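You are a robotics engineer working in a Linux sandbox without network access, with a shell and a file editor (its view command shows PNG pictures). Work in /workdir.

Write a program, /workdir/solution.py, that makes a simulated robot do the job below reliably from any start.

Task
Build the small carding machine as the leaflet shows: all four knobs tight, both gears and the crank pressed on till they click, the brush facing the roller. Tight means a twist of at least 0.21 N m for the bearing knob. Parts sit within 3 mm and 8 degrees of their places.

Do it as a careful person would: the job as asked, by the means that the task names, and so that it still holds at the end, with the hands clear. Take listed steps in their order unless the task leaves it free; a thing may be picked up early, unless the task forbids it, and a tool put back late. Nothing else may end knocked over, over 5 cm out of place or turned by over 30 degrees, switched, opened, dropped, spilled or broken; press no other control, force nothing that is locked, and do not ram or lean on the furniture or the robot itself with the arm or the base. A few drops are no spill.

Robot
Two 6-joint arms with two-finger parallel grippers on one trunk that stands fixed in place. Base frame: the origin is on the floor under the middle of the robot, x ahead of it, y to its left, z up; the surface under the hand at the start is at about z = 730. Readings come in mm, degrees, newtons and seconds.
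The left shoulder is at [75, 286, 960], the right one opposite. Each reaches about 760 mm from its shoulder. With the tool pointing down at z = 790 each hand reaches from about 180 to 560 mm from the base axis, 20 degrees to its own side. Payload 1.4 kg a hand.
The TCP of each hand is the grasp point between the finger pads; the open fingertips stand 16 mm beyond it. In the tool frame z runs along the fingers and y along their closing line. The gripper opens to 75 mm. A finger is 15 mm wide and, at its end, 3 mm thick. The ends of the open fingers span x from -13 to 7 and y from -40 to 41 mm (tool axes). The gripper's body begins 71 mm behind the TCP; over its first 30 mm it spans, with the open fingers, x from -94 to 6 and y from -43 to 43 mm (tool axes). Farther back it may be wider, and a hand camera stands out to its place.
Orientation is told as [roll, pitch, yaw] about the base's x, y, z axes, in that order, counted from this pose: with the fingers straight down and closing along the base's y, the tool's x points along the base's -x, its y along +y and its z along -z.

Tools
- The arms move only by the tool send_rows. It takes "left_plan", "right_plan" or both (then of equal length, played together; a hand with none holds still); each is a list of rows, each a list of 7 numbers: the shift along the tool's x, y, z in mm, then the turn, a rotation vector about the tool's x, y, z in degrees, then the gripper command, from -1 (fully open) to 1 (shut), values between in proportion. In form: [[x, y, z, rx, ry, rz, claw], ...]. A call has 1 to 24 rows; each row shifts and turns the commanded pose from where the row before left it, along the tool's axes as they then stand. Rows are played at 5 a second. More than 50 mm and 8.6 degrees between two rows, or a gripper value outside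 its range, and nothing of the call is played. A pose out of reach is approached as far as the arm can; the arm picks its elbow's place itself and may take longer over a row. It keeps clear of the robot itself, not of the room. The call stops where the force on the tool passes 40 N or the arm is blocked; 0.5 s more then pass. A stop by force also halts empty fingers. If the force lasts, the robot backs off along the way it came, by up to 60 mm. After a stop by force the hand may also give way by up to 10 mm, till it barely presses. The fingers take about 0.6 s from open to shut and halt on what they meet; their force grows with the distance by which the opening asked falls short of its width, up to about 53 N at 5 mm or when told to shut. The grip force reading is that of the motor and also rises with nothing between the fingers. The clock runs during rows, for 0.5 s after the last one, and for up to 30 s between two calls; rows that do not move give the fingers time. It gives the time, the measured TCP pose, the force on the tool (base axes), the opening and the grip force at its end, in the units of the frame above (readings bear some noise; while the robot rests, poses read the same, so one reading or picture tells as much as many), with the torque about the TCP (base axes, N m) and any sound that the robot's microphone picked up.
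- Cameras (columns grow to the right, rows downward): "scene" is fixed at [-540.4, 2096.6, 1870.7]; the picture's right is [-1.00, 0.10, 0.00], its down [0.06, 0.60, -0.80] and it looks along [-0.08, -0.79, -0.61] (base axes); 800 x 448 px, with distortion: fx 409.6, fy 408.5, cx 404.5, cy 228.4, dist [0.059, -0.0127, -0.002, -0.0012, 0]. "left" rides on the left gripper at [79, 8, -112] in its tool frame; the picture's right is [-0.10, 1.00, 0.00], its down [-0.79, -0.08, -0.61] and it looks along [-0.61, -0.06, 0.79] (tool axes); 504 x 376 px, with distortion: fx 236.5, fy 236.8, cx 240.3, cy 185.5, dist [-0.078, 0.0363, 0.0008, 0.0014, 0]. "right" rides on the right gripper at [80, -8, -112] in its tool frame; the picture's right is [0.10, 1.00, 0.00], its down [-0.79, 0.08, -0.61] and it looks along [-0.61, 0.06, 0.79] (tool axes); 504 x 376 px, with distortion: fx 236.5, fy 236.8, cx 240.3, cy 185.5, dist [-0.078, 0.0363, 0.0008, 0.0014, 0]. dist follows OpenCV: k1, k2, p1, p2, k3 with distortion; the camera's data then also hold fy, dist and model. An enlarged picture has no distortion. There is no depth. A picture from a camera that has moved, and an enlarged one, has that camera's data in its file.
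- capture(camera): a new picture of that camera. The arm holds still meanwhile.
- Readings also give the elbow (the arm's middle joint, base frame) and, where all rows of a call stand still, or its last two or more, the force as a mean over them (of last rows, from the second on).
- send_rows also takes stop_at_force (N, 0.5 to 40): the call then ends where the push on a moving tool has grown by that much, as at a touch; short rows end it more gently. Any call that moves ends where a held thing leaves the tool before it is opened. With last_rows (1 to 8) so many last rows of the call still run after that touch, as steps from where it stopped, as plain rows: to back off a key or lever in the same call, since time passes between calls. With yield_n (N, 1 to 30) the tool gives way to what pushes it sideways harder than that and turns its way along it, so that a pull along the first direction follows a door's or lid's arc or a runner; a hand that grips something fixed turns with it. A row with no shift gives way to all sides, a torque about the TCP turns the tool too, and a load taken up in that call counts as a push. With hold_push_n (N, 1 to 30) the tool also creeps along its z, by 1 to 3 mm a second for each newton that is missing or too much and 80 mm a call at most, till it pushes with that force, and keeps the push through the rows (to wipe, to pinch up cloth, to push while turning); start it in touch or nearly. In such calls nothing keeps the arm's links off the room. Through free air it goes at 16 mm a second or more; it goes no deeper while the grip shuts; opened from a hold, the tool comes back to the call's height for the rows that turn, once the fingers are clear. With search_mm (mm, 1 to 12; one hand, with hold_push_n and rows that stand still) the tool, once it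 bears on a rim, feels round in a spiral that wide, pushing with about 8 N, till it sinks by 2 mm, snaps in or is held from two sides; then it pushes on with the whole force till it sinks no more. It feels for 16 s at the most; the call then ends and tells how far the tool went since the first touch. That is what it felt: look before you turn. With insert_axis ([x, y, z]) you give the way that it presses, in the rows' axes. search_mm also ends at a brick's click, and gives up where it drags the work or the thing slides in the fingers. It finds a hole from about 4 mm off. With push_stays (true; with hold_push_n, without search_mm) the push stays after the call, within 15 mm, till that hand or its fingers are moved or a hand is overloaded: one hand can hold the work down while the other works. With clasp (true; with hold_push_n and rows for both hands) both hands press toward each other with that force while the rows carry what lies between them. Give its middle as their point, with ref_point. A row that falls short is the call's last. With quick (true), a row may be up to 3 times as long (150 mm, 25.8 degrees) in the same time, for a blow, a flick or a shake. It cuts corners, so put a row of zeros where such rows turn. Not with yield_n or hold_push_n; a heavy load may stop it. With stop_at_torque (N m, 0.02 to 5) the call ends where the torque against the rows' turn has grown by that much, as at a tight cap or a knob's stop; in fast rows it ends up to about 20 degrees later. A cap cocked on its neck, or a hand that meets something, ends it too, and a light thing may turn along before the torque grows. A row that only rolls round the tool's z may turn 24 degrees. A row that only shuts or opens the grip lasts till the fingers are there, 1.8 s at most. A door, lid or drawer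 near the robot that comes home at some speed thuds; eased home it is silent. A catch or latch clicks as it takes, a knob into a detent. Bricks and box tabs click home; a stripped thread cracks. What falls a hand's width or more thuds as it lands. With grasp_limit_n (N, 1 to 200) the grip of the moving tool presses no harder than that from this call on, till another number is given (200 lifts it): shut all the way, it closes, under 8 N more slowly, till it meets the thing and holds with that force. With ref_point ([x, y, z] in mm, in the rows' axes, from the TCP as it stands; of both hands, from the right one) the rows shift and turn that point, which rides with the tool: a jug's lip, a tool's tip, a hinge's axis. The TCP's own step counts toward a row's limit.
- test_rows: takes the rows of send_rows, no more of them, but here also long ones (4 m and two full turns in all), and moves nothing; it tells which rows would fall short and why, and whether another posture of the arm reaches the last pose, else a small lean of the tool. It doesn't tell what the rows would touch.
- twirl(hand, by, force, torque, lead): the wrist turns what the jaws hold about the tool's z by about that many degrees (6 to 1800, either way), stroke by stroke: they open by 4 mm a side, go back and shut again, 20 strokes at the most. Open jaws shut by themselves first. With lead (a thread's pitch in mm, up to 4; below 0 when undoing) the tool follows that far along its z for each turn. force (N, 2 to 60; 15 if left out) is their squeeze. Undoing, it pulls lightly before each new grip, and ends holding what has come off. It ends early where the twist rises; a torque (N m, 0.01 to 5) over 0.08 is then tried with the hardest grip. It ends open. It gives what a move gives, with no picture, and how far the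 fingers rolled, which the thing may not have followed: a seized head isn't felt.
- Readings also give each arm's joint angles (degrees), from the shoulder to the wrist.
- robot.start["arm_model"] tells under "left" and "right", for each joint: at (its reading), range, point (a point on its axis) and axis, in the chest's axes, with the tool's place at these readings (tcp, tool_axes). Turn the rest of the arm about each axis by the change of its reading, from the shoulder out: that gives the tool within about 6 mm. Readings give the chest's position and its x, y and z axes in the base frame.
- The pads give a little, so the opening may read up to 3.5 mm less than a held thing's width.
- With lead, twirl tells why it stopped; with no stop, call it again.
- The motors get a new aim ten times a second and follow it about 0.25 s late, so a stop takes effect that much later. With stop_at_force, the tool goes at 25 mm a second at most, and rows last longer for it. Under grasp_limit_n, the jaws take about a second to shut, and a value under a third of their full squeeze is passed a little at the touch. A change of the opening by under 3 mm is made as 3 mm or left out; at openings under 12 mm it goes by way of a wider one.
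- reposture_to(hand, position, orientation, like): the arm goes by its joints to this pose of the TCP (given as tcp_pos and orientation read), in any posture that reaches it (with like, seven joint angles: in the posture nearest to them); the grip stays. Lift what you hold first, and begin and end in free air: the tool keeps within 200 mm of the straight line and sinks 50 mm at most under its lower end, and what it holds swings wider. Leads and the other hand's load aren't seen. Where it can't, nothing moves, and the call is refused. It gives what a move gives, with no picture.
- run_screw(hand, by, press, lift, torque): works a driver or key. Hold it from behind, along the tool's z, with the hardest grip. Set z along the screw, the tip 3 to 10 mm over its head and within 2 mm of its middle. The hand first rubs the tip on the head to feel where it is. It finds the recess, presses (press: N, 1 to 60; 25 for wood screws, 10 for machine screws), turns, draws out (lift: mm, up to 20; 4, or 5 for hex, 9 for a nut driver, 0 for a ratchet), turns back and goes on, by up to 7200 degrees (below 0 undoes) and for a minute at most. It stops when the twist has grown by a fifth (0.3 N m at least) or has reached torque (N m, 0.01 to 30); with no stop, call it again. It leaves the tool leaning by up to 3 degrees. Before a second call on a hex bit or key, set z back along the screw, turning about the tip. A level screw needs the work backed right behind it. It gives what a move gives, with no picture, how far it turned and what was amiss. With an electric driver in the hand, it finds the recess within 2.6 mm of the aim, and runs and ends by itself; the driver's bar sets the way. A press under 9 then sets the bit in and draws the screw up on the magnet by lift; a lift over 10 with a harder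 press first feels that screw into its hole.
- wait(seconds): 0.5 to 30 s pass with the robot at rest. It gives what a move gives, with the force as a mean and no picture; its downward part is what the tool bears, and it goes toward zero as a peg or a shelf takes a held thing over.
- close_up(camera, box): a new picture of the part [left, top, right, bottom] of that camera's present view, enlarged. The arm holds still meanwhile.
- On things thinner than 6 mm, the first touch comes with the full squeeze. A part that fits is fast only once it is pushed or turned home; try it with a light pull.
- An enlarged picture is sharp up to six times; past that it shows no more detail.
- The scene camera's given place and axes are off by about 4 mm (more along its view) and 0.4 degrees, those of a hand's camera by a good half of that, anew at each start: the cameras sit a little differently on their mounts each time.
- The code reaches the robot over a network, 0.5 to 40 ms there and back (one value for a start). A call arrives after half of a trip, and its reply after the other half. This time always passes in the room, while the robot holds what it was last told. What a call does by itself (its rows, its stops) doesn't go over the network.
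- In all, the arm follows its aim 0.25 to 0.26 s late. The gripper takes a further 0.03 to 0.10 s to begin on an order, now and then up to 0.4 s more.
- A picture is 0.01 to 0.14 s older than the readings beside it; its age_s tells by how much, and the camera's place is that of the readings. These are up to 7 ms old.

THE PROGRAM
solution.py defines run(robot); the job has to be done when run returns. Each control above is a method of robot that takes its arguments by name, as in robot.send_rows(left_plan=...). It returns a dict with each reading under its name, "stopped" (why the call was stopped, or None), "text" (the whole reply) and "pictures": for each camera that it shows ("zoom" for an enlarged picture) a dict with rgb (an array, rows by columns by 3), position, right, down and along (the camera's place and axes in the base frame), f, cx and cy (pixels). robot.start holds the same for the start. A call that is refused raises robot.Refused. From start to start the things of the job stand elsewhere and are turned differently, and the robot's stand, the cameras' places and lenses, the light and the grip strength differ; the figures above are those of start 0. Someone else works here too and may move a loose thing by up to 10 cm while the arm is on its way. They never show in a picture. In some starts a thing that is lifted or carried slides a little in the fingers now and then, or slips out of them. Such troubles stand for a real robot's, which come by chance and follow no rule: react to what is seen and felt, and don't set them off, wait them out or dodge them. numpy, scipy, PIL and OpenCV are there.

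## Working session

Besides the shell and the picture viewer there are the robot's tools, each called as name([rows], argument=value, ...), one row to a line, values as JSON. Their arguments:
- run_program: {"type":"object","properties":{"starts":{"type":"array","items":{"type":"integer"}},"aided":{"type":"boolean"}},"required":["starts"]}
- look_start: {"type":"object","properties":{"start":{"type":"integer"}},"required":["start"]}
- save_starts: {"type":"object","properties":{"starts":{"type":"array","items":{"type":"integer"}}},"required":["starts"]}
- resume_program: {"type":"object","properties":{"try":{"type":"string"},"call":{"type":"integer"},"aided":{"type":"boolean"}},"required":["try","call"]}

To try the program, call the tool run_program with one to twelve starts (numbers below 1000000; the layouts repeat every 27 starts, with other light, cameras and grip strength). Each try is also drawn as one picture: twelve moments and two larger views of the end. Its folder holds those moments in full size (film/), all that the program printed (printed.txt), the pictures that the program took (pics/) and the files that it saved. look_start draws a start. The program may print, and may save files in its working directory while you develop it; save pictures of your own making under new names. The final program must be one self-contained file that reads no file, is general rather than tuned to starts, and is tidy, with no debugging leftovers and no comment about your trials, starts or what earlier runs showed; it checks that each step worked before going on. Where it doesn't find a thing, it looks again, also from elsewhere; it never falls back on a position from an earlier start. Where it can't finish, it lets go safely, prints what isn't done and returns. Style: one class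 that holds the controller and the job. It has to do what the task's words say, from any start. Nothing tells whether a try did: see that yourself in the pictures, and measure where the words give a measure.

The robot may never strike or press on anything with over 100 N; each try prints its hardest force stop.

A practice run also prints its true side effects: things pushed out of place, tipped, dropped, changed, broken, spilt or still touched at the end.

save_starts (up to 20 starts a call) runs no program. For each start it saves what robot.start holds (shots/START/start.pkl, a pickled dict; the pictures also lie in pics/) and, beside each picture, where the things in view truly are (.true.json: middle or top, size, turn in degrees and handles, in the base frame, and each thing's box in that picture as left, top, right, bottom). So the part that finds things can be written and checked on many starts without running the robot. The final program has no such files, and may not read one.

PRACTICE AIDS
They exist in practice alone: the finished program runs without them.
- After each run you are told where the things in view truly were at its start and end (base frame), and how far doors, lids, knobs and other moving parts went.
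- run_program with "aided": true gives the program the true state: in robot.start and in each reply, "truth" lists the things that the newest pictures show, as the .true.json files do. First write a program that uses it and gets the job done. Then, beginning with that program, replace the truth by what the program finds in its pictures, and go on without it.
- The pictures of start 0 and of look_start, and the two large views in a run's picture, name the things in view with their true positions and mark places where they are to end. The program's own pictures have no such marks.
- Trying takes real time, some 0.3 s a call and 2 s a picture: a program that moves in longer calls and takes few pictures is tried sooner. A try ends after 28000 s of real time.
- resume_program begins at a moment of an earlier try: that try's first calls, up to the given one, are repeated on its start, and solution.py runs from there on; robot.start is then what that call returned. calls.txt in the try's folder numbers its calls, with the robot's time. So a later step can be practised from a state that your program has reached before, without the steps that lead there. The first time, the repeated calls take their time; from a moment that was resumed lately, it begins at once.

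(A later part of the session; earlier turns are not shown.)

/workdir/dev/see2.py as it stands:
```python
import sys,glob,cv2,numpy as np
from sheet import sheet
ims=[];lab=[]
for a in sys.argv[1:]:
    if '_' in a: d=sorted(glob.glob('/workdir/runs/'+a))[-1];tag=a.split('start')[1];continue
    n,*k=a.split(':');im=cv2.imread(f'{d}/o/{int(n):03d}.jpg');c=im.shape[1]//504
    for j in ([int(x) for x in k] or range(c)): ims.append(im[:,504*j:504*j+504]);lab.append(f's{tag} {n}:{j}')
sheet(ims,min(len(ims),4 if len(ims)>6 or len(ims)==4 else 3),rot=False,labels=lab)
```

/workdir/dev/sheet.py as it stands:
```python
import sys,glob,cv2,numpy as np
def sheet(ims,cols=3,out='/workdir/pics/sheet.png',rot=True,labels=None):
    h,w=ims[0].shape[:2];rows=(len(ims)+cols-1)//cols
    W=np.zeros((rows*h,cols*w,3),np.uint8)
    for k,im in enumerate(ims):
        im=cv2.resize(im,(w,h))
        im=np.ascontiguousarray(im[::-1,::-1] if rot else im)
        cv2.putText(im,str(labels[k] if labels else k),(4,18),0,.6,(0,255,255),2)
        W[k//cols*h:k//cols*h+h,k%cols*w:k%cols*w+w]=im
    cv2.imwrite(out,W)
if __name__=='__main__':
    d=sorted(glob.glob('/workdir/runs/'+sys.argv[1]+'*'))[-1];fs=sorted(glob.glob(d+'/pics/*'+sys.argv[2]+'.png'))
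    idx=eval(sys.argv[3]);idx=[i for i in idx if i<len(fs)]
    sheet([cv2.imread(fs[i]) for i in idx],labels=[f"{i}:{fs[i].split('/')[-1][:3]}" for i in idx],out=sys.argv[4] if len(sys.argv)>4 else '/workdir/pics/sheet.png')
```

```bash
cd /workdir/dev/src; cat e_vision.py
```

```text
    # ------------------------------------------------------------ seeing

    def prepare_view(self, hand, picture):
        """A picture with its colours balanced, and a mask of what the hands cover."""
        rgb = (picture['rgb'] * self.arms[hand].gain).astype(np.float32)
        view = SimpleNamespace(hand=hand, rgb=rgb, f=picture['f'], blurred={}, on_bench=None,
                               glare=tones(GLARE * self.arms[hand].gain)[0],
                               centre=np.array([picture['cx'], picture['cy']]), size=np.array(rgb.shape[1::-1]))
        view.covered = np.zeros(rgb.shape[:2], np.uint8)
        to_camera = inverse(self.camera(hand))
        for owner in SIDE:
            pieces = [carry(to_camera @ self.where(owner), p) for p in hand_outline(self.opening(owner))]
            if owner != hand:
                centres, radii = self.arm_shape(owner, self.joints(owner))
                ring = spin(2, np.arange(0, 360, 45)) @ X
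                pieces += [c + 1.1 * r * ring for c, r in zip(carry(to_camera, centres), radii) if c[2] > r > 10]
            for piece in pieces:
                if piece[:, 2].max() > 10:
                    corners = self.project(view, np.maximum(piece, [-np.inf, -np.inf, 10]))
                    cv2.fillConvexPoly(view.covered, cv2.convexHull(corners.astype(np.int32)), 1)
        view.covered = cv2.dilate(view.covered, np.ones((5, 5), np.uint8))
        return view

    def balance(self, hand, picture):
        """Set a camera's colour gains by the green of the board."""
        tone = tones(picture['rgb'])
        green = (tone[..., 1] < 0) & (tone[..., 2] - tone[..., 1] > 0.12) & (np.abs(tone[..., 0] - 4.55) < 0.55)
        if green.mean() > 0.02:
            self.arms[hand].gain = BOARD_COLOUR / np.median(picture['rgb'][green], axis=0)

    def keep(self, view):
        """Tie a view to the bench, so that it stays of use when the arm has moved on."""
        view.on_bench = inverse(self.where(self.bench)) @ self.camera(view.hand)
        return view

    def eye(self, view):
        return self.camera(view.hand) if view.on_bench is None else self.where(self.bench) @ view.on_bench

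    @staticmethod
    def project(view, points):
        return view.f * points[..., :2] / np.maximum(points[..., 2:], 1) + view.centre

    @staticmethod
    def in_view(view, pixels):
        inside = ((pixels > 2) & (pixels < view.size - 3)).all(-1)
        column, row = np.moveaxis(np.where(inside[..., None], pixels, 0).astype(int), -1, 0)
        return inside & (view.covered[row, column] == 0)

    def first_hits(self, origin, rays, own=None, own_shapes=None, without=()):
        """How far along each ray the known things are met, and the stuff met there."""
        depth, stuff = cast(TRUNK, origin, rays).min(1), np.full(len(rays), STUFF['any'])
        ways = unit(rays)
        for thing in self.things:
            if thing.lost or any(thing is t for t in without):
                continue
            T, model = self.where(thing), thing.model
            middle = carry(T, [model.centre])[0] - origin
            near = np.flatnonzero(middle @ middle - (ways @ middle) ** 2 < model.extent @ model.extent)
            if len(near):
                enter = cast(model, (origin - T[:3, 3]) @ T[:3, :3], rays[near] @ T[:3, :3])
                if thing is own:
                    enter[np.arange(len(near)), own_shapes[near]] = np.inf
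                first = enter.min(1)
                nearer = first < depth[near]
                depth[near[nearer]] = first[nearer]
                stuff[near[nearer]] = model.stuff[enter.argmin(1)[nearer]]
        return depth, stuff

    def outline(self, view, thing, spacing):
        """Points along the edges of a thing that the view should show, about spacing pixels apart."""
        camera, T, edges = self.eye(view), self.where(thing), thing.model.edges
        relative = inverse(camera) @ T
        point = carry(relative, edges['point'])
        pixel = self.project(view, point)
        stride = np.maximum(spacing * point[:, 2] / view.f / edges['step'], 1)
        chosen = (point[:, 2] > 25) & ((edges['place'] + stride / 2) % stride < 1)
        chosen &= (np.abs(pixel - view.size / 2) < view.size).all(1)
        if not chosen.any():
            return None
        point, e = point[chosen], {name: column[chosen] for name, column in edges.items()}
        tangent, first, second = (e[name] @ relative[:3, :3].T for name in ('tangent', 'first', 'second'))
        sight = unit(point)
        outward = unit(np.cross(tangent, sight))
        outward *= np.where((outward * (first + second)).sum(1) < 0, -1, 1)[:, None]
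        facing = -np.stack([(first * sight).sum(1), (second * sight).sum(1)])
        limb, flat = length(first) == 0, e['radius'] == 0
        crease = (facing.min(0) > 0.08) & ~flat
        graze = np.where(limb, np.minimum(e['radius'] / length(point), 1), 0)[:, None]
        core, point = point, point + e['radius'][:, None] * np.where(crease[:, None], unit(first + second), outward - graze * sight)
        pixel = self.project(view, point)
        shown = (limb | flat | (facing.max(0) > 0.03)) & self.in_view(view, pixel)
        shown &= length(np.cross(tangent, sight)) > 0.15
        if not shown.any():
            return None
        core, point, tangent, outward, pixel, crease = (v[shown] for v in (core, point, tangent, outward, pixel, crease))
        e = {name: column[shown] for name, column in e.items()}
        scale = view.f / point[:, 2]
        beside = point + outward * (2 / scale + 0.2)[:, None]
        depth, behind = self.first_hits(camera[:3, 3], beside @ camera[:3, :3].T, thing, e['shape'])
        shown = (1 - depth) * length(point) < np.where(e['radius'] == 0, 0.6, 1.5) + 4 / scale
        way = unit(self.project(view, point + 0.1 * tangent) - pixel)
        normal = way[:, ::-1] * [1, -1]
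        normal *= np.sign(((self.project(view, beside) - pixel) * normal).sum(1))[:, None]
        gradient = np.c_[normal, -(normal * point[:, :2]).sum(1) / point[:, 2]] * scale[:, None] @ camera[:3, :3].T
        inner = thing.model.stuff[e['shape']]
        outer = np.where(crease, inner, behind)
        contrast = length((STUFF_TONES[inner] - STUFF_TONES[outer]).mean(1) * [1, 1.5, 1.5])
        found = dict(pixel=pixel, normal=normal, scale=scale, inner=inner, outer=outer, edge=e['edge'],
                     sharp=e['sharp'], worth=np.minimum(e['sharp'] + 0.3, 1) * np.clip(0.25 + contrast, 0, 1),
                     lever=np.c_[gradient, np.cross(carry(camera, core), gradient)])
        return SimpleNamespace(**{name: v[shown] for name, v in found.items()}) if shown.sum() > 2 else None

    @staticmethod
    def edge_profiles(view, line, step):
        """How much the picture looks like each expected edge, at 41 places across it."""
        if step not in view.blurred:
            view.blurred[step] = cv2.GaussianBlur(view.rgb, (0, 0), max(0.6 * step, 0.5))
        across = np.arange(-24, 25)[:, None] * step * line.normal[:, None]
        colours = 0
        for aside in (-1.5, 0, 1.5):
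            at = (line.pixel + aside * max(step, 1) * line.normal[:, ::-1] * [1, -1])[:, None] + across
            at = at.astype(np.float32)
            colours = colours + cv2.remap(view.blurred[step], at[..., 0], at[..., 1], cv2.INTER_LINEAR,
                                          borderMode=cv2.BORDER_REPLICATE) / 3
        fine = step < 1
        slope = length(gaussian_filter1d(np.sqrt(colours + 8), 1.7 if fine else 1, axis=1, order=1))[:, 4:-4]
        slope *= 2 if fine else 1
        reach = 4 if fine else 2
        tone = tones(colours)
        inner = np.exp(-mismatch(tone[:, 4 - reach:45 - reach], line.inner[:, None]).min(-1) / 16)
        inner[np.isin(line.inner, SHINY)[:, None] & (tone[:, 4 - reach:45 - reach, 0] > view.glare)] = 1
        outer = np.exp(-mismatch(tone[:, 4 + reach:45 + reach], line.outer[:, None]).min(-1) / 16)
        likeness = slope ** 2 / (slope ** 2 + 0.3 ** 2) * (0.1 + 0.9 * inner) * (0.3 + 0.7 * outer)
        peak = np.zeros(slope.shape, bool)
        peak[:, 1:-1] = (slope[:, 1:-1] > slope[:, :-2]) & (slope[:, 1:-1] >= slope[:, 2:])
        peak &= slope > 0.4 * maximum_filter1d(slope, 9, axis=1)
        before, after = np.roll(slope, 1, 1), np.roll(slope, -1, 1)
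        between = 0.5 * (before - after) / np.minimum(before - 2 * slope + after, -1e-6)
        return likeness * peak, (np.arange(-20, 21) + np.clip(between, -0.5, 0.5)) * step

    def gather(self, views, things, spacing):
        """The outlines of things in views, each with the pixels it moves by per entry of the state."""
        lines = []
        for view in views:
            seeing = self.camera_sensitivity(view.hand) if view.on_bench is None else self.sensitivity(self.bench)
            for thing in things:
                line = self.outline(view, thing, spacing)
                if line:
                    line.view, line.thing = view, thing
                    line.J = line.lever @ (self.sensitivity(thing) - seeing)
                    lines.append(line)
        return lines

    def rough_fit(self, lines, step, start):
        """The change of state, among those the filter finds plausible, that lays most edges on the picture's."""
        J, worth = (np.concatenate([getattr(line, name) for line in lines]) for name in ('J', 'worth'))
        likeness = np.concatenate([self.edge_profiles(line.view, line, step)[0] for line in lines])
        used = np.flatnonzero(J.any(0))
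        values, vectors = np.linalg.eigh(self.cov[np.ix_(used, used)])
        root = vectors * np.sqrt(np.maximum(values, 0))
        moves = J[:, used] @ root
        power, ways = np.linalg.eigh(moves.T @ moves / len(J))
        power, ways = np.sqrt(np.maximum(power[-10:], 1e-9)) / step, ways[:, -10:]
        moves = moves @ ways / step
        origin = ways.T @ np.linalg.lstsq(root, start[used], rcond=1e-6)[0]
        best, rows = np.zeros((1, len(power))), 41 * np.arange(len(J))
        for spread, blur in ((9, 3), (4, 2.5), (2.5, 2), (1.5, 1.5), (1, 1.2), (0.6, 1), (0.3, 1)):
            score = gaussian_filter1d(likeness, blur, axis=1, mode='constant') * 2.5 * blur
            score = np.minimum(score, 1)
            score = (score - score.mean(1, keepdims=True)) * worth[:, None]
            score[:, [0, -1]] = 0
            jitter = self.random.normal(size=(400, len(power))) * np.minimum(spread / power, 0.35 * np.sqrt(spread))
            tries = np.r_[best, best[self.random.integers(len(best), size=400)] + jitter]
            places = np.clip(np.rint(tries @ moves.T).astype(int) + 20, 0, 40)
            merit = score.ravel()[rows + places].sum(1) - 0.004 * worth.sum() * ((tries + origin) ** 2).sum(1)
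            best = tries[np.argsort(-merit)[:25]]
        change = np.zeros(len(self.cov))
        change[used] = root @ ways @ best[0]
        return change

    def fine_fit(self, lines, start, widths):
        """Least squares on the nearest edges. Gives the change of state and the information gained."""
        J, sharp, scale = (np.concatenate([getattr(line, name) for line in lines]) for name in ('J', 'sharp', 'scale'))
        likeness, place = map(np.concatenate, zip(*[self.edge_profiles(line.view, line, 0.5) for line in lines]))
        edge = np.concatenate([1000 * k + line.edge for k, line in enumerate(lines)])
        owner = edge // 1000
        change, rows, used = np.zeros(len(self.cov)), np.arange(len(J)), np.flatnonzero(J.any(0))
        flaw = (0.3 ** 2 + (0.15 * scale) ** 2) / sharp ** 2
        trust = np.ones(len(lines))
        for width in widths:
            tolerance = np.sqrt(width ** 2 + flaw)[:, None]
            fit = likeness * np.exp(-0.5 * ((place - (J @ change)[:, None]) / tolerance) ** 2)
            nearest = fit.argmax(1)
            hit = fit[rows, nearest]
            for k, line in enumerate(lines):
                found = np.minimum(hit[owner == k] / 0.5, 1)
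                line.mass, line.hits = line.worth.sum(), line.worth @ found
                line.evidence = (line.worth / (1 + np.bincount(line.edge)[line.edge] / 8)) @ (found - 0.4)
                trust[k] = np.clip((line.hits / line.mass - 0.25) / 0.2, 0.02, 1)
            hit = np.minimum(hit / 0.5, 1) ** 2 * trust[owner]
            weight = hit / (0.5 ** 2 + (1 + np.bincount(edge, hit)[edge] / 3) * flaw)
            weighted = J[:, used].T * weight
            information = weighted @ J[:, used]
            pull = weighted @ place[rows, nearest] + information @ start[used]
            gain = self.cov[:, used] @ np.linalg.inv(np.eye(len(used)) + information @ self.cov[np.ix_(used, used)])
            change = gain @ pull - start
        return change, gain @ information @ self.cov[used]

    def match(self, views, things):
        """Fit things to views together. Gives the share of their edges that was found, and how many were due."""
        lines = self.gather(views, things, 12)
        if not lines:
            return 0.0, 0.0
        J = np.concatenate([line.J for line in lines])
        spread = np.percentile(np.sqrt(((J @ self.cov) * J).sum(1)), 80)
        total = np.zeros(len(self.cov))
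        steps = [s for s in (8, 4, 2, 1) if spread > 3.5 * s] + [0.5] * int(spread > 1.5)
        for step in steps:
            change = self.rough_fit(lines, step, total)
            self.correct(change)
            total += change
            lines = self.gather(views, things, 9) or lines
        for widths in ((2.5, 2, 1.5), (1.5, 1, 1)):
            lines = self.gather(views, things, 5) or lines
            change, learned = self.fine_fit(lines, total, widths)
            self.correct(change)
            total += change
        self.cov = self.cov - (learned + learned.T) / 2
        for thing in things:
            own = [line for line in lines if line.thing is thing]
            thing.mass = sum(line.mass for line in own)
            thing.support = sum(line.hits for line in own) / max(thing.mass, 1e-9)
            thing.evidence = sum(line.evidence for line in own)
        mass = sum(line.mass for line in lines)
        return sum(line.hits for line in lines) / mass, mass

    def doubt(self, thing):
        """How far (mm) a thing's outline may be off on its parent."""
        variance = np.diag(self.cov)[thing.slot]
        return np.sqrt(variance[:3].sum() + variance[3:].sum() * np.radians(length(thing.model.extent)) ** 2 / 3)

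    def with_riders(self, thing):
        """A thing, and the parts that are mounted on it."""
        return [thing] + [place.part for place in self.seats if place.part and place.part.parent is thing]

    def attempt(self, views, things, least):
        """Match things to views, and keep the outcome only if its support is at least so high."""
        before = self.snapshot()
        support, mass = self.match(views, things)
        if support < least or mass < 5:
            self.restore(before)
        return support, mass

    def absorb(self, views):
        """Update all beliefs by new views: first on what is well known, then thing by thing."""
        present = [t for t in self.things if not t.lost]
        for thing in present:
            thing.support = thing.mass = 0.0
        vague = [self.with_riders(t) for t in present
                 if isinstance(t.parent, str) or t.parent is not None and self.doubt(t) > 3]
        firm = [t for t in present if not any(t is other for group in vague for other in group)]
        before = self.snapshot()
        support, mass = self.attempt(views, firm, LIKELY)
        if support < FOUND and mass > 60:
            usual = self.snapshot()
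            self.restore(before)
            for hand in {view.hand for view in views}:
                self.mistrust(hand)
            if self.match(views, firm)[0] < max(support + 0.05, LIKELY):
                self.restore(usual)
        for group in vague:
            self.attempt(views, group, LIKELY)

    def confirm(self, thing, views, doubt, pivot=None):
        """Whether views bear out where a thing is thought to be, give or take a doubt that is widened if need be."""
        start, trials = self.snapshot(), []
        for times in (1, 4, 8):
            self.restore(start)
            self.loosen(thing, times * np.array(doubt), pivot)
            if times > 1 and isinstance(thing.parent, str):
                self.mistrust(thing.parent)
            self.absorb(views)
            if thing.support > FOUND + 0.05 or thing.mass < 12 and not trials:
                return True
            trials.append((thing.support - 0.01 * times, thing.support, self.snapshot()))
        _, thing.support, state = max(trials, key=lambda trial: trial[0])
        self.restore(state)
        return thing.support > LIKELY
```

```bash
cd /workdir/dev/src; cat f_finding.py c_kit.py
```

```text
    # ------------------------------------------------------------ finding

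    def surprise(self, view, without=()):
        """On a coarse raster: the depth of what is known, and how much better each stuff explains the colour."""
        tone = tones(cv2.resize(view.rgb, tuple(view.size // 4), interpolation=cv2.INTER_AREA))
        rows, columns = np.indices(tone.shape[:2])
        pixels = np.stack([columns, rows], -1).reshape(-1, 2) * 4 + 1.5
        camera = self.eye(view)
        rays = np.c_[(pixels - view.centre) / view.f, np.ones(len(pixels))] @ camera[:3, :3].T
        depth, expected = (v.reshape(rows.shape) for v in self.first_hits(camera[:3, 3], rays, without=without))
        likely = np.exp(-mismatch(tone[..., None, :], slice(None)) / 2) / STUFF_SPREAD.prod(2)
        likely = likely.transpose(2, 3, 0, 1)
        likely = likely + 0.1 * likely[:, ::-1] + 0.5 * likely[STUFF['any']].max(0) + 0.2
        known = [likely[k].max(0) * cv2.dilate(np.uint8(expected == k), np.ones((3, 3))) for k in np.unique(expected)]
        ratio = np.clip(np.log(likely / np.max(known, 0)), -3, 3) * self.in_view(view, pixels).reshape(rows.shape)
        ratio = np.where((expected == STUFF['any']) & np.isfinite(depth), np.minimum(ratio, 0), ratio)
        return SimpleNamespace(view=view, camera=camera, rays=rays, depth=depth, ratio=ratio)

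    def colour_score(self, model, poses, maps):
        """How well a model's skin at each pose explains colours that nothing known explains; 1 is a full view."""
        skin, score = model.skin, np.zeros(len(poses))
        shaded = (poses[:, 2, :3] @ skin.normal.T < 0.6).astype(int)
        for m in maps:
            relative = inverse(m.camera) @ poses
            middle = carry(relative, [model.centre])[:, 0]
            reach = m.view.size / 2 + (m.view.f * length(model.extent) / np.maximum(middle[:, 2:], 1))
            near = np.flatnonzero((np.abs(self.project(m.view, middle) - m.view.size / 2) < reach).all(1))
            point = carry(relative[near], skin.point)
            cell = np.floor(self.project(m.view, point) / 4).astype(int)
            inside = ((cell >= 0) & (cell < m.view.size // 4)).all(-1) & (point[..., 2] > 20)
            column, row = np.moveaxis(cell * inside[..., None], -1, 0)
            facing = -(skin.normal @ np.swapaxes(relative[near, :3, :3], 1, 2) * unit(point)).sum(-1)
            shown = inside & (facing > 0) & (point[..., 2] < m.depth[row, column] + 8)
            score[near] += (m.ratio[skin.stuff, shaded[near], row, column] * facing * shown) @ skin.area
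        return score / (0.75 * skin.area.sum())

    def heights(self):
        """A function that sets poses down on the bare bench or, where piled, on whatever is known to lie there."""
        bench = self.where(self.bench)
        x, y = grid(np.arange(-260, 400, 5.0), np.arange(-640, 700, 5.0))
        top = carry(bench, [1e5 * Z])[0]
        depth = self.first_hits(top, carry(bench, np.c_[x, y, 0 * x]) - top)[0]
        bare = np.where((np.abs(x) < 165) & (np.abs(y) < 440), 0.0, -9)
        levels = np.stack([bare, np.clip((1 - depth) * 1e5, -9, 140)]).reshape(2, 132, -1)
        levels[1] = cv2.erode(levels[1], np.ones((2, 2)))

        def set_down(model, poses, piled):
            points = carry(inverse(bench) @ poses, model.hull[::len(model.hull) // 120 + 1])
            i, j = np.moveaxis(np.clip(np.rint((points[..., :2] + [260, 640]) / 5), 0, [131, 267]).astype(int), -1, 0)
            return shifted(poses, (levels[piled[:, None], i, j] - points[..., 2]).max(1)[:, None] * Z)
        return set_down

    def evolve(self, poses, tags, score, jitter, settle, apart):
        """Improve poses by random changes that shrink, keeping several distinct ones alive. Best first."""
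        for scale in (1, 1, 0.8, 0.6, 0.45, 0.3, 0.2, 0.12, 0):
            poses = settle(poses, tags)
            merit, kept = score(poses), []
            order = np.argsort(-merit)
            while len(order) and len(kept) < 12 + 40 * scale:
                kept.append(order[0])
                order = order[length(difference(poses[order[:1]], poses[order]) / apart) > 1.1 - 0.6 * scale]
            parents = np.r_[kept, self.random.choice(kept, int(500 * (scale > 0)))].astype(int)
            change = self.random.normal(size=(len(parents), 6)) * jitter * scale * (np.arange(len(parents)) >= len(kept))[:, None]
            poses, tags = nudged(poses[parents], change), tags[parents]
        return poses, merit[kept]

    def candidates(self, model, views, near=None):
        """Poses at which a thing that has come to rest might lie, by its colours, with their scores."""
        maps, set_down = [self.surprise(view) for view in views], self.heights()
        level = self.where(self.bench)[2, 3] + np.sort(model.extent)[0]
        common = np.bincount(model.skin.stuff, model.skin.area, len(STUFFS)) > 0.25 * model.skin.area.sum()
        seeds, weights = [], []
        for m in maps:
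            ahead = np.minimum((level - m.camera[2, 3]) / np.minimum(m.rays[:, 2], -1e-3), m.depth.ravel())
            seeds.append(m.camera[:3, 3] + ahead[:, None] * m.rays)
            weights.append(np.maximum(cv2.blur(m.ratio[common].max((0, 1)), (2, 2)).ravel(), 0) ** 2 * (ahead / m.view.f) ** 2)
        seeds, weights = np.concatenate(seeds), np.concatenate(weights)
        spot = carry(inverse(self.where(self.bench)), seeds)
        weights = weights * (np.abs(spot[:, 0] - 40) < 260) * (np.abs(spot[:, 1]) < 620)
        weights *= 1 if near is None else np.exp(-(length(seeds - near) / 150) ** 2)
        if not weights.any():
            return [], []
        count, hull = 4000, ConvexHull(model.hull)
        corners = model.hull[hull.simplices]
        area = length(np.cross(corners[:, 1] - corners[:, 0], corners[:, 2] - corners[:, 0]))
        down = hull.equations[self.random.choice(len(area), count, p=area / area.sum()), :3]
        R = spin(2, self.random.uniform(0, 360, count)) @ turning(
            unit(np.cross(down, -Z) + 1e-6 * X) * np.degrees(np.arccos(np.clip(-down[:, 2:], -1, 1))))
        R[::3] = Rotation.random(len(R[::3]), self.random).as_matrix()
        anchors = model.centre + 0.4 * model.extent * self.random.uniform(-1, 1, (count, 3))
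        places = seeds[self.random.choice(len(seeds), count, p=weights / weights.sum())]
        poses, centred = pose(places + (R @ (model.centre - anchors)[..., None])[..., 0], R), pose(-model.centre)
        size = length(model.extent)
        tilt, yaw = np.minimum(12, 300 / size), np.minimum(25, 700 / size)
        found, merit = self.evolve(
            poses, (self.random.uniform(size=count) < 0.25).astype(int),
            lambda T: self.colour_score(model, T @ centred, maps) - 0.004 * (T[:, 2, 3] - level),
            np.array([3 + size / 12] * 3 + [tilt, tilt, yaw]),
            lambda T, piled: set_down(model, T @ centred, piled) @ inverse(centred), np.array([8 + size / 6] * 3 + [70] * 3))
        return found @ centred, merit

    def try_pose(self, thing, T, views, doubt):
        """Fit a thing to views from a guess. Gives the evidence for it, its support and the state reached."""
        before = self.snapshot()
        self.believe(thing, thing.parent, inverse(self.where(thing.parent)) @ T, doubt)
        thing.support = thing.evidence = 0.0
        self.match(views, self.with_riders(thing))
        trial = SimpleNamespace(evidence=thing.evidence + self.notch_evidence(thing, self.where(thing), views),
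                                support=thing.support, pose=self.where(thing), state=self.snapshot())
        self.restore(before)
        return trial

    def notch_evidence(self, thing, T, views):
        """How far the places where a bar at pose T has its notches look unlike the wood on either side of them."""
        notches, total = thing.model.notches, 0.0
        for view in views if notches else ():
            camera = self.eye(view)
            points = carry(T, notches.point + np.array([0, -13, 13])[:, None, None] * Y)
            rays, seen = points - camera[:3, 3], carry(inverse(camera), points)
            pixels = self.project(view, seen)
            free = self.first_hits(camera[:3, 3], rays.reshape(-1, 3), without=[thing])[0].reshape(3, -1) > 1
            shown = (free & self.in_view(view, pixels)).all(0)
            facing = -(notches.normal @ T[:3, :3].T * unit(rays[0])).sum(1)
            tone = tones(cv2.remap(view.rgb, np.float32(pixels), None, cv2.INTER_LINEAR))
            contrast = length((tone[1:] - tone[0]) * [1, 1.5, 1.5]).min(0)
            weight = np.clip(facing * view.f / np.maximum(seen[0, :, 2], 1) - 0.25, 0, 1) * shown
            total += weight @ (np.minimum(contrast / 0.15, 1) - 0.35)
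        return total

    def best_guise(self, thing, trial, views):
        """The best of a fit and of the fits of the thing's other guises at the same place, and by what margin."""
        centre = pose(thing.model.centre)
        others = [self.try_pose(thing, trial.pose @ centre @ pose(R=R) @ inverse(centre), views, [1.5, 1.5, 1, 3, 3, 1])
                  for R in thing.model.guises[1:]]
        trials = [trial] + others
        merit = np.array([t.evidence + 0.5 * t.pose[2, 2] for t in trials])
        if thing.left_at:
            upward = (self.where(thing.left_at[0]) @ thing.left_at[1])[2, :3]
            merit += [8 * (t.pose[2, :3] @ upward > 0.9) for t in trials]
        thing.margin = merit.max() - np.sort(np.r_[-np.inf, merit])[-2]
        return trials[merit.argmax()]

    def find(self, thing, views, near=None):
        """Search kept views for a loose thing: by its colours, where it was last, and where a hand left it."""
        model, tried, trials = thing.model, [], []
        guesses = [] if thing.lost else [(self.where(thing), 0.3)]
        if thing.left_at:
            guesses.append((self.where(thing.left_at[0]) @ thing.left_at[1], 0.3))
        thing.lost, thing.parent = True, self.bench
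        poses, scores = self.candidates(model, views, near)
        for T, score in zip(poses, scores):
            if score > max(0.15, 0.4 * scores[0]) and len(tried) < 5 and all(
                    distance(model, carry(inverse(other) @ T, model.hull)).max() > 7 for other in tried):
                tried.append(T)
                guesses.append((T, score))
        for T, score in guesses:
            trial = self.try_pose(thing, T, views, [4, 4, 1.5, 7, 7, min(10, 400 / length(model.extent))])
            trials += [(trial.evidence + 3 * score, trial)] if trial.support > FOUND else []
        best = self.best_guise(thing, max(trials, key=lambda item: item[0])[1], views) if trials else None
        thing.lost = best is None or best.support < FOUND or best.evidence < 1.5
        if not thing.lost:
            self.restore(best.state)
            self.loosen(thing, [1, 1, 0.5, 1, 1, 0.5])
            thing.support = best.support
        return not thing.lost

    def find_bench(self, views):
        """Find the board by its colours, then let its edges and those of the things on it set the arms right."""
        maps = [self.surprise(view) for view in views]
        marks = [(MODELS['bench'], np.eye(4), 4)] + [(t.model, t.local, 1) for t in (self.frame, self.named('large gear')[0])]
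        x, y, yaw = grid(np.arange(300, 720, 40), np.arange(-320, 400, 40), np.arange(-24, 25, 8))
        poses, _ = self.evolve(pose(np.c_[x, y, 0 * x + BOARD_HEIGHT], spin(2, yaw)), 0 * x,
                               lambda T: sum(share * self.colour_score(m, T @ local, maps) for m, local, share in marks),
                               np.array([20, 20, 0, 0, 0, 3]), lambda T, _: T, np.array([40] * 3 + [8] * 3))
        start = self.snapshot()
        for T in poses:
            self.bench.local = T
            for thing in self.things:
                thing.lost = False
            if all(self.match([view], self.things)[0] > LIKELY for view in views):
                return True
            self.restore(start)
        for thing in self.things:
            thing.lost = True
        return False

    def find_frame(self):
        """Look at the frame with both cameras and fit it anew, since it may have been moved. Gives the views."""
        frame, views = self.frame, []
        points = carry(self.where(frame), frame.model.centre + (frame.model.extent + [40, 0, 0]) * CUBE * [1, 1, 0.5])
        last, slide = self.where(frame), np.array([1, 1, 0, 0, 0, 0.35])
        for hand in 2 * self.hands_for(points):
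            if len(views) < 2:
                self.believe(frame, self.bench, frame.local, 4 * slide)
                with contextlib.suppress(Trouble):
                    views.append(self.look_at(hand, points, (300, 380, 460), self.with_riders(frame), [v.sight for v in views]))
        if not views:
            raise Trouble('there is no place to see the frame from')
        maps = [self.surprise(view, without=self.with_riders(frame)) for view in views]
        poses, _ = self.evolve(nudged(last, 40 * slide * self.random.normal(size=(600, 6))), np.zeros(600),
                               lambda T: self.colour_score(frame.model, T, maps), 10 * slide, lambda T, _: T,
                               np.array([15] * 3 + [6] * 3))
        trials = [self.try_pose(frame, T, views, 4 * slide + 0.03) for T in [last, self.where(frame), *poses[:4]]]
        self.restore(max(trials, key=lambda trial: trial.evidence).state)
        self.loosen(frame, BUDGE)
        frame.checked = True
        return views

    def hands_for(self, points):
        """The free hands, the one nearest to the points first."""
        return sorted((hand for hand in SIDE if not self.arms[hand].load),
                      key=lambda hand: length(points.mean(0) - SHOULDER * [1, SIDE[hand], 1]))

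    def survey(self):
        """Look over the whole bench, each round from other sides, till nothing is missing."""
        x, y = grid([-115, -40, 40, 115], [-135, -45, 45, 135])
        tiles = [(a, side * b) for side in (1, -1) for a, b in ((-90, 130), (130, 130), (130, 390), (-90, 390))]
        views, sights = [], {tile: [] for tile in tiles}
        for _ in range(3):
            for tile in tiles:
                points = carry(self.where(self.bench), np.c_[x + tile[0], y + tile[1], 0 * x + 10])
                for hand in self.hands_for(points):
                    with contextlib.suppress(Trouble):
                        views.append(self.look_at(hand, points, (330, 400, 480), unlike=sights[tile]))
                        sights[tile].append(views[-1].sight)
                        break
            for thing in self.things:
                if thing.lost:
                    thing.checked = False
                    self.find(thing, views)
            if not any(thing.lost for thing in self.things):
                return

    def inspect(self, thing, views):
        """Add close views, from two new sides, of where a part is thought to lie; then of what is round that place."""
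        cloud = carry(self.where(thing), thing.model.cloud)
        middle, size = cloud.mean(0), length(thing.model.extent)
        ground = np.r_[middle[:2], self.where(self.bench)[2, 3] + 15] + 130 * CUBE * [1, 1, 0]
        for points, ranges in ((np.r_[cloud, middle + 30 * CUBE], size + np.array([150, 200, 270])), (ground, (330, 400))):
            for _ in range(2):
                hand = self.hands_for(points)[0]
                views.append(self.look_at(hand, points, ranges, [thing], [view.sight for view in views]))
            if self.find(thing, views, middle):
                thing.checked = points is not ground and thing.margin > 8
                return
        self.survey()
        if thing.lost:
            raise Trouble(f'the {thing.kind} is not to be seen')

    def make_sure(self, thing):
        """Inspect a part till it has been seen from close by, and it is clear which way up it lies."""
        views = []
        for _ in range(3):
            if not thing.checked and not isinstance(thing.parent, str):
                self.inspect(thing, views)

    def named(self, kind):
        return [thing for thing in self.things if thing.kind == kind]

# ---------------------------------------------------------------- the kit

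def bench_shapes():
    """The board with its holders and what stands round it, from the middle of the board's top."""
    shapes = [
        box('board', (-165, 165), (-440, 440), mark(0)),
        box('bench', (-165, 165), (-440, 440), (-9, 0), sharp=0),
        box('bench', (-200, 600), (-570, 1000), (-45, -9), sharp=0),
        box('any', (198, 420), (-225, 238), (-9, 71), sharp=0),
        box('any', (206, 420), (-212, 212), (71, 130), sharp=0),
        box('any', (245, 420), (-212, 212), (130, 200), sharp=0),
        box('any', (290, 420), (-212, 212), (200, 340), sharp=0),
        box('any', (-900, 600), (-700, -620), (-700, 900), sharp=0),
        box('pale', (-66, -44), (-6, 16), (0, 52)),
        box('pale', (-70, -40), (-140, -110), (0, 26.5)),
        box('hole', (-61, -49), (-131, -119), mark(26.5)),
        box('pale', (-53.5, -28.5), (-297, -263), (0, 22)),
    ]
    shapes += [box('pale', x, (208, 300), (0, 27)) for x in ((-76.5, -71.5), (-58.5, -53.5))]
    shapes += [box('pale', x, (-220.5, -180), (0, 9.5)) for x in ((-66.5, -61.5), (-48.5, -43.5))]
    for x, (y, z) in itertools.product(((44, 52), (128, 136)), ((257.5, 55), (-262.5, 25))):
        shapes.append(box('pale', x, (y - 14, y + 14), (0, z)))
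        shapes += [box('pale', x, ends, (z, z + 6)) for ends in ((y - 14, y - 5.5), (y + 5.5, y + 14))]
    shapes += [rod('pale', 2, (-130, y), 7, (0, 8), sharp=0) for y in (-90, -140, -190, -240)]
    return shapes


def frame_shapes():
    """The machine's base, from the point on the board under the middle of its four studs."""
    shapes = [
        box('black', (-50, 50), (-148, 183), (0, 8), sharp=0),
        box('oak', (-52, 52), (-150, 185), (8, 22), fillet=2),
        box('oak', (-20, 20), (85, 160), (22, 48)),
        box('pale', (-14, 14), (-144, -116), (22, 62)),
        box('hole', (-6, 6), (-136, -124), mark(62)),
        box('pale', (34, 50), (164, 180), (22, 74)),
        rod('hole', 2, (42, 172), 2.4, mark(74)),
        box('label', mark(-49), (-131, -59), (38, 51)),
    ]
    shapes += [box('oak', (x - 9, x + 9), (-148, 124), (22, 66)) for x in (-40, 40)]
    shapes += [rod('steel', 2, at, 3, (66, 113), fillet=1.5) for at in itertools.product((-40, 40), (-108, 108))]
    shapes += [rod('brass', 2, (0, y), 3.5, (48, 57), fillet=2) for y in (95, 150)]
    return shapes


def bar_model(stuff, height, notched):
    """A bearing block or cap from its middle, lying along y; notched is +1 for notches on top."""
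    top = height / 2
    shapes = [box(stuff, (-9, 9), (-121, 121), (-top, top))]
    shapes += [rod('hole', 2, (0, y), 3.5, mark(z)) for y in (-108, 108) for z in (-top, top)]
    for y in (-40.5, 40.5):
        shapes.append(box(stuff, (-9, 9), (y - 5.4, y + 5.4), mark(notched * top), sharp=0.5))
        shapes += [rod(stuff, 0, (y, notched * top), 5.4, mark(x), sharp=0.5) for x in (-9, 9)]
    across = [(x, y, top, 0, 0, 1) for x in (-6, -2, 2, 6) for y in (-4, -2, 0, 2, 4)]
    mouths = [(9 * side, y, top - depth, side, 0, 0) for side in (-1, 1)
              for y, depth in ((-3, 1.5), (-1, 1.5), (1, 1.5), (3, 1.5), (-2, 3), (0, 3), (2, 3), (0, 4.2))]
    notch = np.array(across + mouths) * [1, 1, notched, 1, 1, notched]
    notches = np.concatenate([notch + [0, y, 0, 0, 0, 0] for y in (-40.5, 40.5)])
    return make_model(shapes, spin(1, [0, 90, 180, 270]), SimpleNamespace(point=notches[:, :3], normal=notches[:, 3:]))


def chute_shapes():
    shapes = [box('cream', (-26, 26), (-56, 56), (0, 6))]
    shapes += [box('cream', x, (-56, 56), (6, 20)) for x in ((-26, -22), (22, 26))]
    return shapes + [rod('hole', 2, (0, y), 3.9, mark(z)) for y in (-27.5, 27.5) for z in (0, 6)]


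def roller_shapes(radius, tip):
    """A roller from the middle of its drum, with the long end of its axle toward -x."""
    return [rod('card', 0, (0, 0), radius + 4, (-24, 24), sharp=0), rod('pale', 0, (0, 0), radius, (-27, 27), fillet=1.5),
            rod('brass', 0, (0, 0), 12.8, mark(-27)), rod('steel', 0, (0, 0), 5, (-54, 52)),
            rod('steel', 0, (0, 0), 3.5, (-tip, -54), fillet=1)]


def gear_shapes(radius):
    shapes = [rod('yellow', 0, (0, 0), radius, (-5, 5), sharp=0.3)]
    for x in (-5, 5):
        shapes += [rod('brass', 0, (0, 0), 7.8, mark(x), sharp=0.5), rod('hole', 0, (0, 0), 4.6, mark(1.02 * x))]
    return shapes


def crank_shapes():
    """The crank from the middle of its hub, with the arm up and the handle toward -x."""
    return [rod('black', 0, (0, 0), 11.5, (-6, 6)), box('black', (-4.5, 3), (-6.7, 6.7), (0, 62), fillet=1.5),
            rod('pale', 0, (0, 55.5), 8.2, (-42.5, -5), fillet=5, sharp=0.6)]


def knob_shapes():
    return [rod('brass', 2, (0, 0), 7.3, (0, 21)), rod('black', 2, (0, 0), 14, (21, 33), fillet=1, sharp=0.5),
            rod('brass', 2, (0, 0), 6.6, mark(33)), rod('hole', 2, (0, 0), 3.9, mark(33.1))]


def washer_shapes():
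    return [rod('brass', 2, (0, 0), 10.9, (0, 4))] + [rod('hole', 2, (0, 0), 4.1, mark(z)) for z in (0, 4)]


def pick_shapes():
    """The batt pick from the lower end of its handle."""
    return [rod('brown', 2, (0, 0), 7.1, (0, 54), fillet=4, sharp=0.6), rod('steel', 2, (0, 0), 1.5, (-50, 0))]


def brush_shapes():
    """The brush from the root of its peg, with the bristles toward +y."""
    return [box('red', (-5.3, 5.3), (-5.3, 5.3), (-26, 0)), box('red', (-24, 24), (-8, 7.7), (0, 50), fillet=1.5),
            box('black', (-20.5, 20.5), (7.7, 31.5), (9, 30.5), sharp=0.3)]


MODELS = {
    'bench': make_model(bench_shapes()),
    'frame': make_model(frame_shapes()),
    'block': bar_model('pale', 16, 1),
    'cap': bar_model('brown', 14, -1),
    'chute': make_model(chute_shapes(), spin(1, [0, 180])),
    'small roller': make_model(roller_shapes(18, 65), spin(2, [0, 180])),
    'large roller': make_model(roller_shapes(48, 78), spin(2, [0, 180])),
    'washer': make_model(washer_shapes()),
    'knob': make_model(knob_shapes()),
    'large gear': make_model(gear_shapes(60.5)),
    'small gear': make_model(gear_shapes(22)),
    'crank': make_model(crank_shapes()),
    'pick': make_model(pick_shapes()),
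    'brush': make_model(brush_shapes()),
}

TRUNK = make_model([rod('black', 2, (0, 0), 75, (0, 1800)), box('black', (-300, 173), (-440, 440), (794, 862)),
                    rod('black', 2, (60, 300), 64, (862, 1020)), rod('black', 2, (60, -300), 64, (862, 1020))])

# The room that gears and crank need in front of the frame.
FORECOURT = make_model([box('pale', (-145, -52), (-90, 100), (0, 80))])

# The room that a hand likes to have round a part.
ELBOW_ROOM = make_model([rod('pale', 2, (0, 0), 55, (-60, 100))])

WEIGHTS = dict.fromkeys(MODELS, 0.3) | {'large roller': 3.0, 'small roller': 1.1}  # N

BOARD_HEIGHT = 739
FRAME_HOME = pose([95, -15, 0])

# Where the board's holders keep their parts.
HOLDERS = [('small roller', (90, -262.5, 29)), ('large roller', (90, 257.5, 59)), ('large gear', (-65, 253.3, 59.5)),
           ('small gear', (-55, -200.5, 20.5)), ('crank', (-41, -280, 11.5)), ('pick', (-55, 5, 52))]
LOOSE = ['chute', 'brush'] + 2 * ['block'] + 2 * ['cap'] + 4 * ['knob']
HOLDERS += [('washer', (-130, y, 8)) for y in (-90, -140, -190, -240)]
```

```bash
cd /workdir/dev; cat tracing.py ed.py lg.sh; cp -r src src_054
```

```text
"""dev-only tracing subclass"""
from dbg import *
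import traceback
def f1(v): return '['+' '.join('%.1f'%x for x in np.ravel(v))+']'
class Counter:
    def __init__(s,r): s.r=r;s.n=0;s.spent={};s.t0=time.time();s.start=r.start;s.Refused=r.Refused
    def __getattr__(s,k):
        f=getattr(s.r,k)
        def g(**kw):
            s.n+=1;t=time.time();r=f(**kw);s.spent[k]=s.spent.get(k,0)+time.time()-t
            odd={a:v for a,v in r.items() if k!='close_up' and not a.startswith(('left','right','chest','stop')) and a not in ('stopped','text','time_s','pictures','truth','head pan, tilt')}
            lines=[l for l in r.get('text','').split('\n') if l and not l.startswith(('left','right','chest','time_s'))] if k!='close_up' else []
            if odd:
                with open('log.txt','a') as out: print('%4d       ODD'%s.n,k,odd,file=out)
            return r
        return g
class Traced(CardingMachineBuilder):
    depth=0;pics=True;npic=0
    def log(s,*a):
        with open('log.txt','a') as f: print('%4d %5.0f'%(s.robot.n,s.reading['time_s']),' '*s.depth+' '.join(str(x) for x in a),file=f)
    def absorb(s,views):
        c0={v.hand:s.camera(v.hand) for v in views};l0=[t.local for t in s.things]
        super().absorb(views)
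        show=[(t,l) for t,l in zip(s.things,l0) if isinstance(t.parent,str) or t is s.focus or t is s.frame]
        s.npic+=1
        s.log('look#%d'%s.npic,''.join(v.hand[0] for v in views),'cam',*[f1(difference(c0[h],s.camera(h))[:3]) for h in c0],*['| %s %.2f/%.0f %s'%(t.kind,t.support,t.mass,f1(difference(l,t.local)) if t is not s.frame else '') for t,l in show])
        if s.pics:
            os.makedirs('o',exist_ok=True);ims=[overlay(s,v) for v in views]
            cv2.imwrite('o/%03d.jpg'%s.npic,np.hstack(ims))
    focus=None
    def knob_height(s,*a):
        r=super().knob_height(*a);s.log('height %.2f'%r);return r
    def best_stroke(s,*a):
        r=super().best_stroke(*a);s.log('stroke',r[0],r[2],f1(r[1][0,:3,2]));return r
    def play(s,hand,aims,opening=None,again=True,**o):
        a0=s.arms[hand].aim;q0=s.read_joints(hand);r=None
        try: r=super().play(hand,aims,opening,again,**o)
        finally:
            st=[];f=sys._getframe(1)
            while f and len(st)<7: st.append(f.f_code.co_name);f=f.f_back
            ld=s.arms[hand].load
            with open('plays.pkl','ab') as out: pickle.dump(dict(n=s.robot.n,hand=hand,aims=np.array([a0,*aims]),q0=q0,q=s.read_joints(hand),pose=s.read_pose(hand),ok=r,opening=opening,o=o,sag=s.arms[hand].sag,F=s.reading[hand+'_ft_force'],load=ld.kind if ld else None,stack=st,t=s.reading['time_s'],width=s.opening(hand)),out)
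        if not again: s.log('REPLAYED',hand)
        if not r: s.log('STOP',hand,(s.reading['stopped'] or '')[11:80],'F',f1(s.reading['left_ft_force']),f1(s.reading['right_ft_force']),'' if s.reading['stopped'] else [l for l in s.reading['text'].split('\n') if 'reach' in l] if not r else '','q',f1(s.read_joints(hand)))
        return r
    def settle(s,hand,goal,spots,tol,way=Z,lead=()):
        n=s.robot.n;super().settle(hand,goal,spots,tol,way,lead);s.log('settle',hand,s.robot.n-n,'miss',f1(carry(s.where(hand),spots)-carry(goal,spots)))
    def stir(s,hand,goal,way,radius,p,f):
        a=difference(goal,s.where(hand));super().stir(hand,goal,way,radius,p,f);s.log('stir',radius,f1(a),'->',f1(difference(goal,s.where(hand))))
    def plan(s,thing,starts,ends):
        r=super().plan(thing,starts,ends);s.log('plan',thing.kind,'%.1f'%r[0].cost if r else 'NONE',*['%s at%s z%s'%(h.hand,f1(h.tool[:3,3]),f1(h.tool[:3,2])) for h in r]);return r
    def fingers(s,hand,o):
        super().fingers(hand,o);s.log('fingers',hand,'%.0f'%o,'->',s.opening(hand))
    def offset(s,thing,place):
        r=super().offset(thing,place)
        if sys._getframe(1).f_code.co_name not in ("way_out","tell","screw","knob_height","review","press"): s.log('offset short',f1(r[0]),'entry',place.entry,'aside',f1(r[1]))
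        return r
    def find(s,thing,views,near=None):
        r=super().find(thing,views,near);s.log('find',thing.kind,r,'%.2f'%thing.support,f1(carry(thing.local,[thing.model.centre])+[540,-30,739]),'up',f1(thing.local[:3,2]));return r
    def truth(s,hand,thing,words,at=None,size=25):
        c=carry(s.where(thing),[thing.model.centre]);c0=c if at is None else np.array([at])
        sv=s.robot.r.close_up;got={}
        def cu(**k): got['r']=sv(**k);return got['r']
        s.robot.close_up=cu;s.snap(hand,c0+size*CUBE,20);del s.robot.close_up
        s.log('names',[t['name'] for t in got['r'].get('truth',[])])
        for t in got['r'].get('truth',[]):
            if any(w in t['name'] for w in words): s.log('TRUTH',{k:v for k,v in t.items() if k!='box'})
        s.log('BELIEF',f1(c),'frame',f1(s.where(s.frame)[:3,3]))
    def bear(s,hand,tool,face,n):
        e=s.effort(hand,-face[:3,2]*max(n),face[:3,3]);r=super().bear(hand,tool,face,n);s.log('bear',hand,max(n),'z',f1(tool[:3,2]),'effort',f1(e),'F',f1(s.reading[hand+'_ft_force']),f1(difference(tool,s.where(hand))));return r
    def best_guise(s,thing,trial,views):
        s.trials=[trial];r=super().best_guise(thing,trial,views)
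        if len(s.trials)>1: s.log('guises',thing.kind,*['%s%.1f(%.1f)'%('*'*(t is r),t.evidence,s.notch_evidence(thing,t.pose,views)) for t in s.trials])
        s.trials=[];return r
    def try_pose(s,*a):
        r=super().try_pose(*a);s.trials=getattr(s,'trials',[])[-4:]+[r];return r
    def mistrust(s,hand):
        s.log('mistrust',hand);super().mistrust(hand)
    def stud_grip(s,stud,way):
        r=super().stud_grip(stud,way);s.log('stud',f1(stud),'way',f1(way),r[0],'at',f1(r[1][:3,3]),'z',f1(r[1][:3,2]),'y',f1(r[1][:3,1]));return r
    def trace(s,hand,tools,efforts=0.0,**o):
        r=super().trace(hand,tools,efforts,**o)
        if sys._getframe(1).f_code.co_name=='drag': s.log('drawn; left',f1(difference(s.where(hand),tools[-1])),'effort',f1(np.atleast_2d(efforts)[-1]),'F',f1(s.reading[hand+'_ft_force']))
        return r
    def fit_part(s,place):
        s.checkpoint(place.name if not hasattr(place,'tried') else place.name+' again');place.tried=1;return super().fit_part(place)
    def checkpoint(s,name):
        s.log('real %.0f'%(time.time()-s.robot.t0),{k:round(v) for k,v in s.robot.spent.items()});s.log('CHECKPOINT',name);save(s,'cp_%s.pkl'%name.replace(' ','_'),n=s.robot.n)
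def wrap(name):
    def f(s,*a,**k):
        d=[x.name if hasattr(x,'name') else x.kind if hasattr(x,'kind') else x for x in a if isinstance(x,str) or hasattr(x,'kind')]
        for x in a:
            if hasattr(x,'slot'): s.focus=x
        s.log('>',name,*d);s.depth+=1
        try:
            r=getattr(CardingMachineBuilder,name)(s,*a,**k)
            if name=='find_frame': s.log('frame at',f1(difference(FRAME_HOME,s.frame.local)))
            return r
        except Trouble as e:
            if not getattr(e,'told',0): s.log('TROUBLE',e);e.told=1;s.troubles=getattr(s,'troubles',0)+1;save(s,'cp_t%d.pkl'%s.troubles,n=s.robot.n);s.log('CHECKPOINT t%d'%s.troubles)
            raise
        finally: s.depth-=1
    setattr(Traced,name,f)
for n in 'find_frame check clear_away move_frame mount put_down inspect survey grasp hand_over engage release review screw press drag recover relocate'.split():
    if hasattr(CardingMachineBuilder,n): wrap(n)
def defaults(b):
    b.__dict__.setdefault('whim',np.zeros(3))
    for t in b.things: t.__dict__.setdefault('margin',0.0)
def begin(robot,cp=None):
    r=Counter(robot)
    if not cp: return Traced(r)
    b,x=load(cp,r,Traced);r.n=x.n;b.depth=0
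    fresh=leaflet()
    for a,c in zip(fresh,b.seats): a.part=c.part
    b.seats=fresh;b.clicked=False;defaults(b)
    return b
def edit(f,*pairs):
    f='/workdir/dev/src/'+f;s=open(f).read()
    for a,b in pairs:
        assert s.count(a)==1,(s.count(a),a)
        s=s.replace(a,b)
    open(f,'w').write(s)
def method(f,name,text):
    """replace a method (or function) by text"""
    import re
    f='/workdir/dev/src/'+f;s=open(f).read()
    m=re.search(r'^( *)(@staticmethod\n *)?def '+name+r'\(',s,re.M);ind=m.group(1)
    e=re.search(r'^(?: {0,%d})(def |@|# -|class |[A-Z_]+ =)'%len(ind),s[m.end():],re.M)
    end=m.end()+e.start() if e else len(s)
    open(f,'w').write(s[:m.start()]+(text.strip('\n')+('\n\n' if ind else '\n\n\n') if text else '')+s[end:])
#!/bin/bash
d=$(ls -d /workdir/runs/$1*|tail -1); grep -v "settle\|fingers\|CHECKPOINT" $d/log.txt | sed -E 's/ cam (\[[^]]*\] ?)+//; s/  +\|/ |/g' | cut -c1-${2:-170}
```

```bash
cd /workdir; dev/lg.sh 054_start5 170 | grep -n -i "cap" | head -40; python3 dev/see2.py 054_start5 113 114 115 116
```

```text
17:  20    24  guises cap 27.0(-2.3) 13.5(-1.7) *29.6(0.6) 17.1(0.2)
18:  20    24  find cap True 0.98 [543.7 -387.9 745.2] up [0.0 0.0 1.0]
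19:  20    24  guises cap *25.1(1.1) 8.9(-0.1) 22.0(-0.7) 10.4(-0.3)
20:  20    24  find cap True 0.95 [607.4 -423.0 745.0] up [-0.0 0.0 1.0]
230: 450   574 > mount far cap
234: 450   574  > inspect cap
235: 452   579   look#95 r| frame 0.00/0 | cap 0.99/219 [-0.0 -0.0 -0.0 0.0 0.0 -0.0]
236: 454   582   look#96 r| frame 0.00/0 | cap 0.93/210 [-0.0 -0.1 0.0 -0.1 0.0 0.0]
237: 454   582   guises cap 46.9(7.9) 28.2(14.6) *47.7(9.0) 10.3(0.3)
238: 454   582   find cap True 0.96 [545.0 -388.3 743.7] up [-0.0 0.0 1.0]
239: 454   582  > inspect cap
240: 456   590   look#97 r| frame 0.69/4 | cap 0.78/239 [0.1 0.0 -0.1 1.1 0.1 0.2]
241: 458   593   look#98 r| frame 0.00/0 | cap 0.69/225 [-0.0 -0.1 0.1 0.0 0.1 0.0]
242: 458   593   guises cap *90.2(22.9) 26.6(7.6) 78.6(14.0) 28.2(7.4)
243: 458   593   find cap True 0.84 [545.0 -388.3 743.6] up [-0.0 0.0 1.0]
245: 458   593  plan cap 18.1 right at[0.0 5.1 14.1] z[0.0 -0.3 -0.9] left at[-0.0 -87.4 8.8] z[0.0 0.6 -0.8]
246: 458   593  > grasp cap
247: 463   604   look#99 r| frame 0.84/110 | cap 0.87/131 [-0.8 0.2 0.2 1.5 0.1 0.0]
248: 466   606   look#100 r| frame 0.79/45 | cap 0.81/149 [-0.3 -0.1 -0.1 -0.1 -0.2 -0.0]
249: 470   609   look#101 r| frame 0.86/53 | cap 0.88/91 [0.1 -0.2 0.1 0.1 0.0 -0.1]
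250: 470   609  plan cap 15.9 right at[0.1 4.5 14.0] z[0.0 -0.3 -0.9] left at[-0.0 -87.4 8.8] z[0.0 0.6 -0.8]
251: 470   609  > hand_over cap
252: 474   620   > grasp cap
253: 479   625    look#102 lr| frame 0.91/226 | cap 0.94/183 [-1.5 -0.1 0.6 0.2 0.2 0.0]
254: 484   629    look#103 lr| frame 0.91/169 | cap 0.87/167 [-0.4 0.0 -0.8 0.2 -0.9 -0.1]
255: 490   633    look#104 lr| frame 0.89/208 | cap 0.88/186 [-0.0 -0.1 -0.4 -0.2 -0.1 -0.4]
256: 490   633  plan cap 3.5 left at[-0.1 -87.4 7.1] z[-0.0 0.6 -0.8]
257: 490   633  > engage cap far cap
258: 496   641   look#105 lr| frame 0.87/109 | cap 0.83/178 [-0.7 -0.3 1.4 0.7 0.6 0.4]
259: 502   643   look#106 rllr| frame 0.83/169 | cap 0.87/335 [-0.1 0.2 -0.6 0.0 0.2 0.3]
261: 515   656   look#107 lr| frame 0.78/91 | cap 0.90/172 [-0.2 -0.2 0.6 0.2 -0.3 0.1]
263: 516   659  > release cap frame
264: 518   662  > review cap far cap
265: 520   662   look#108 lr| frame 0.63/184 | cap 0.90/172 [0.0 0.0 0.0 0.0 0.0 0.0]
267: 520   662 > mount near cap
269: 520   662  > inspect cap
270: 522   666   look#109 r| frame 0.00/0 | cap 0.79/245 [0.0 0.0 0.0 0.1 -0.0 0.0]
271: 524   669   look#110 r| frame 0.00/0 | cap 0.83/224 [0.0 -0.0 -0.0 0.0 -0.0 0.0]
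272: 524   669   guises cap *41.9(14.5) 4.6(4.2) 27.8(1.0) 13.2(7.8)
273: 524   669   find cap True 0.78 [609.0 -423.3 749.1] up [-0.0 0.0 -1.0]
```

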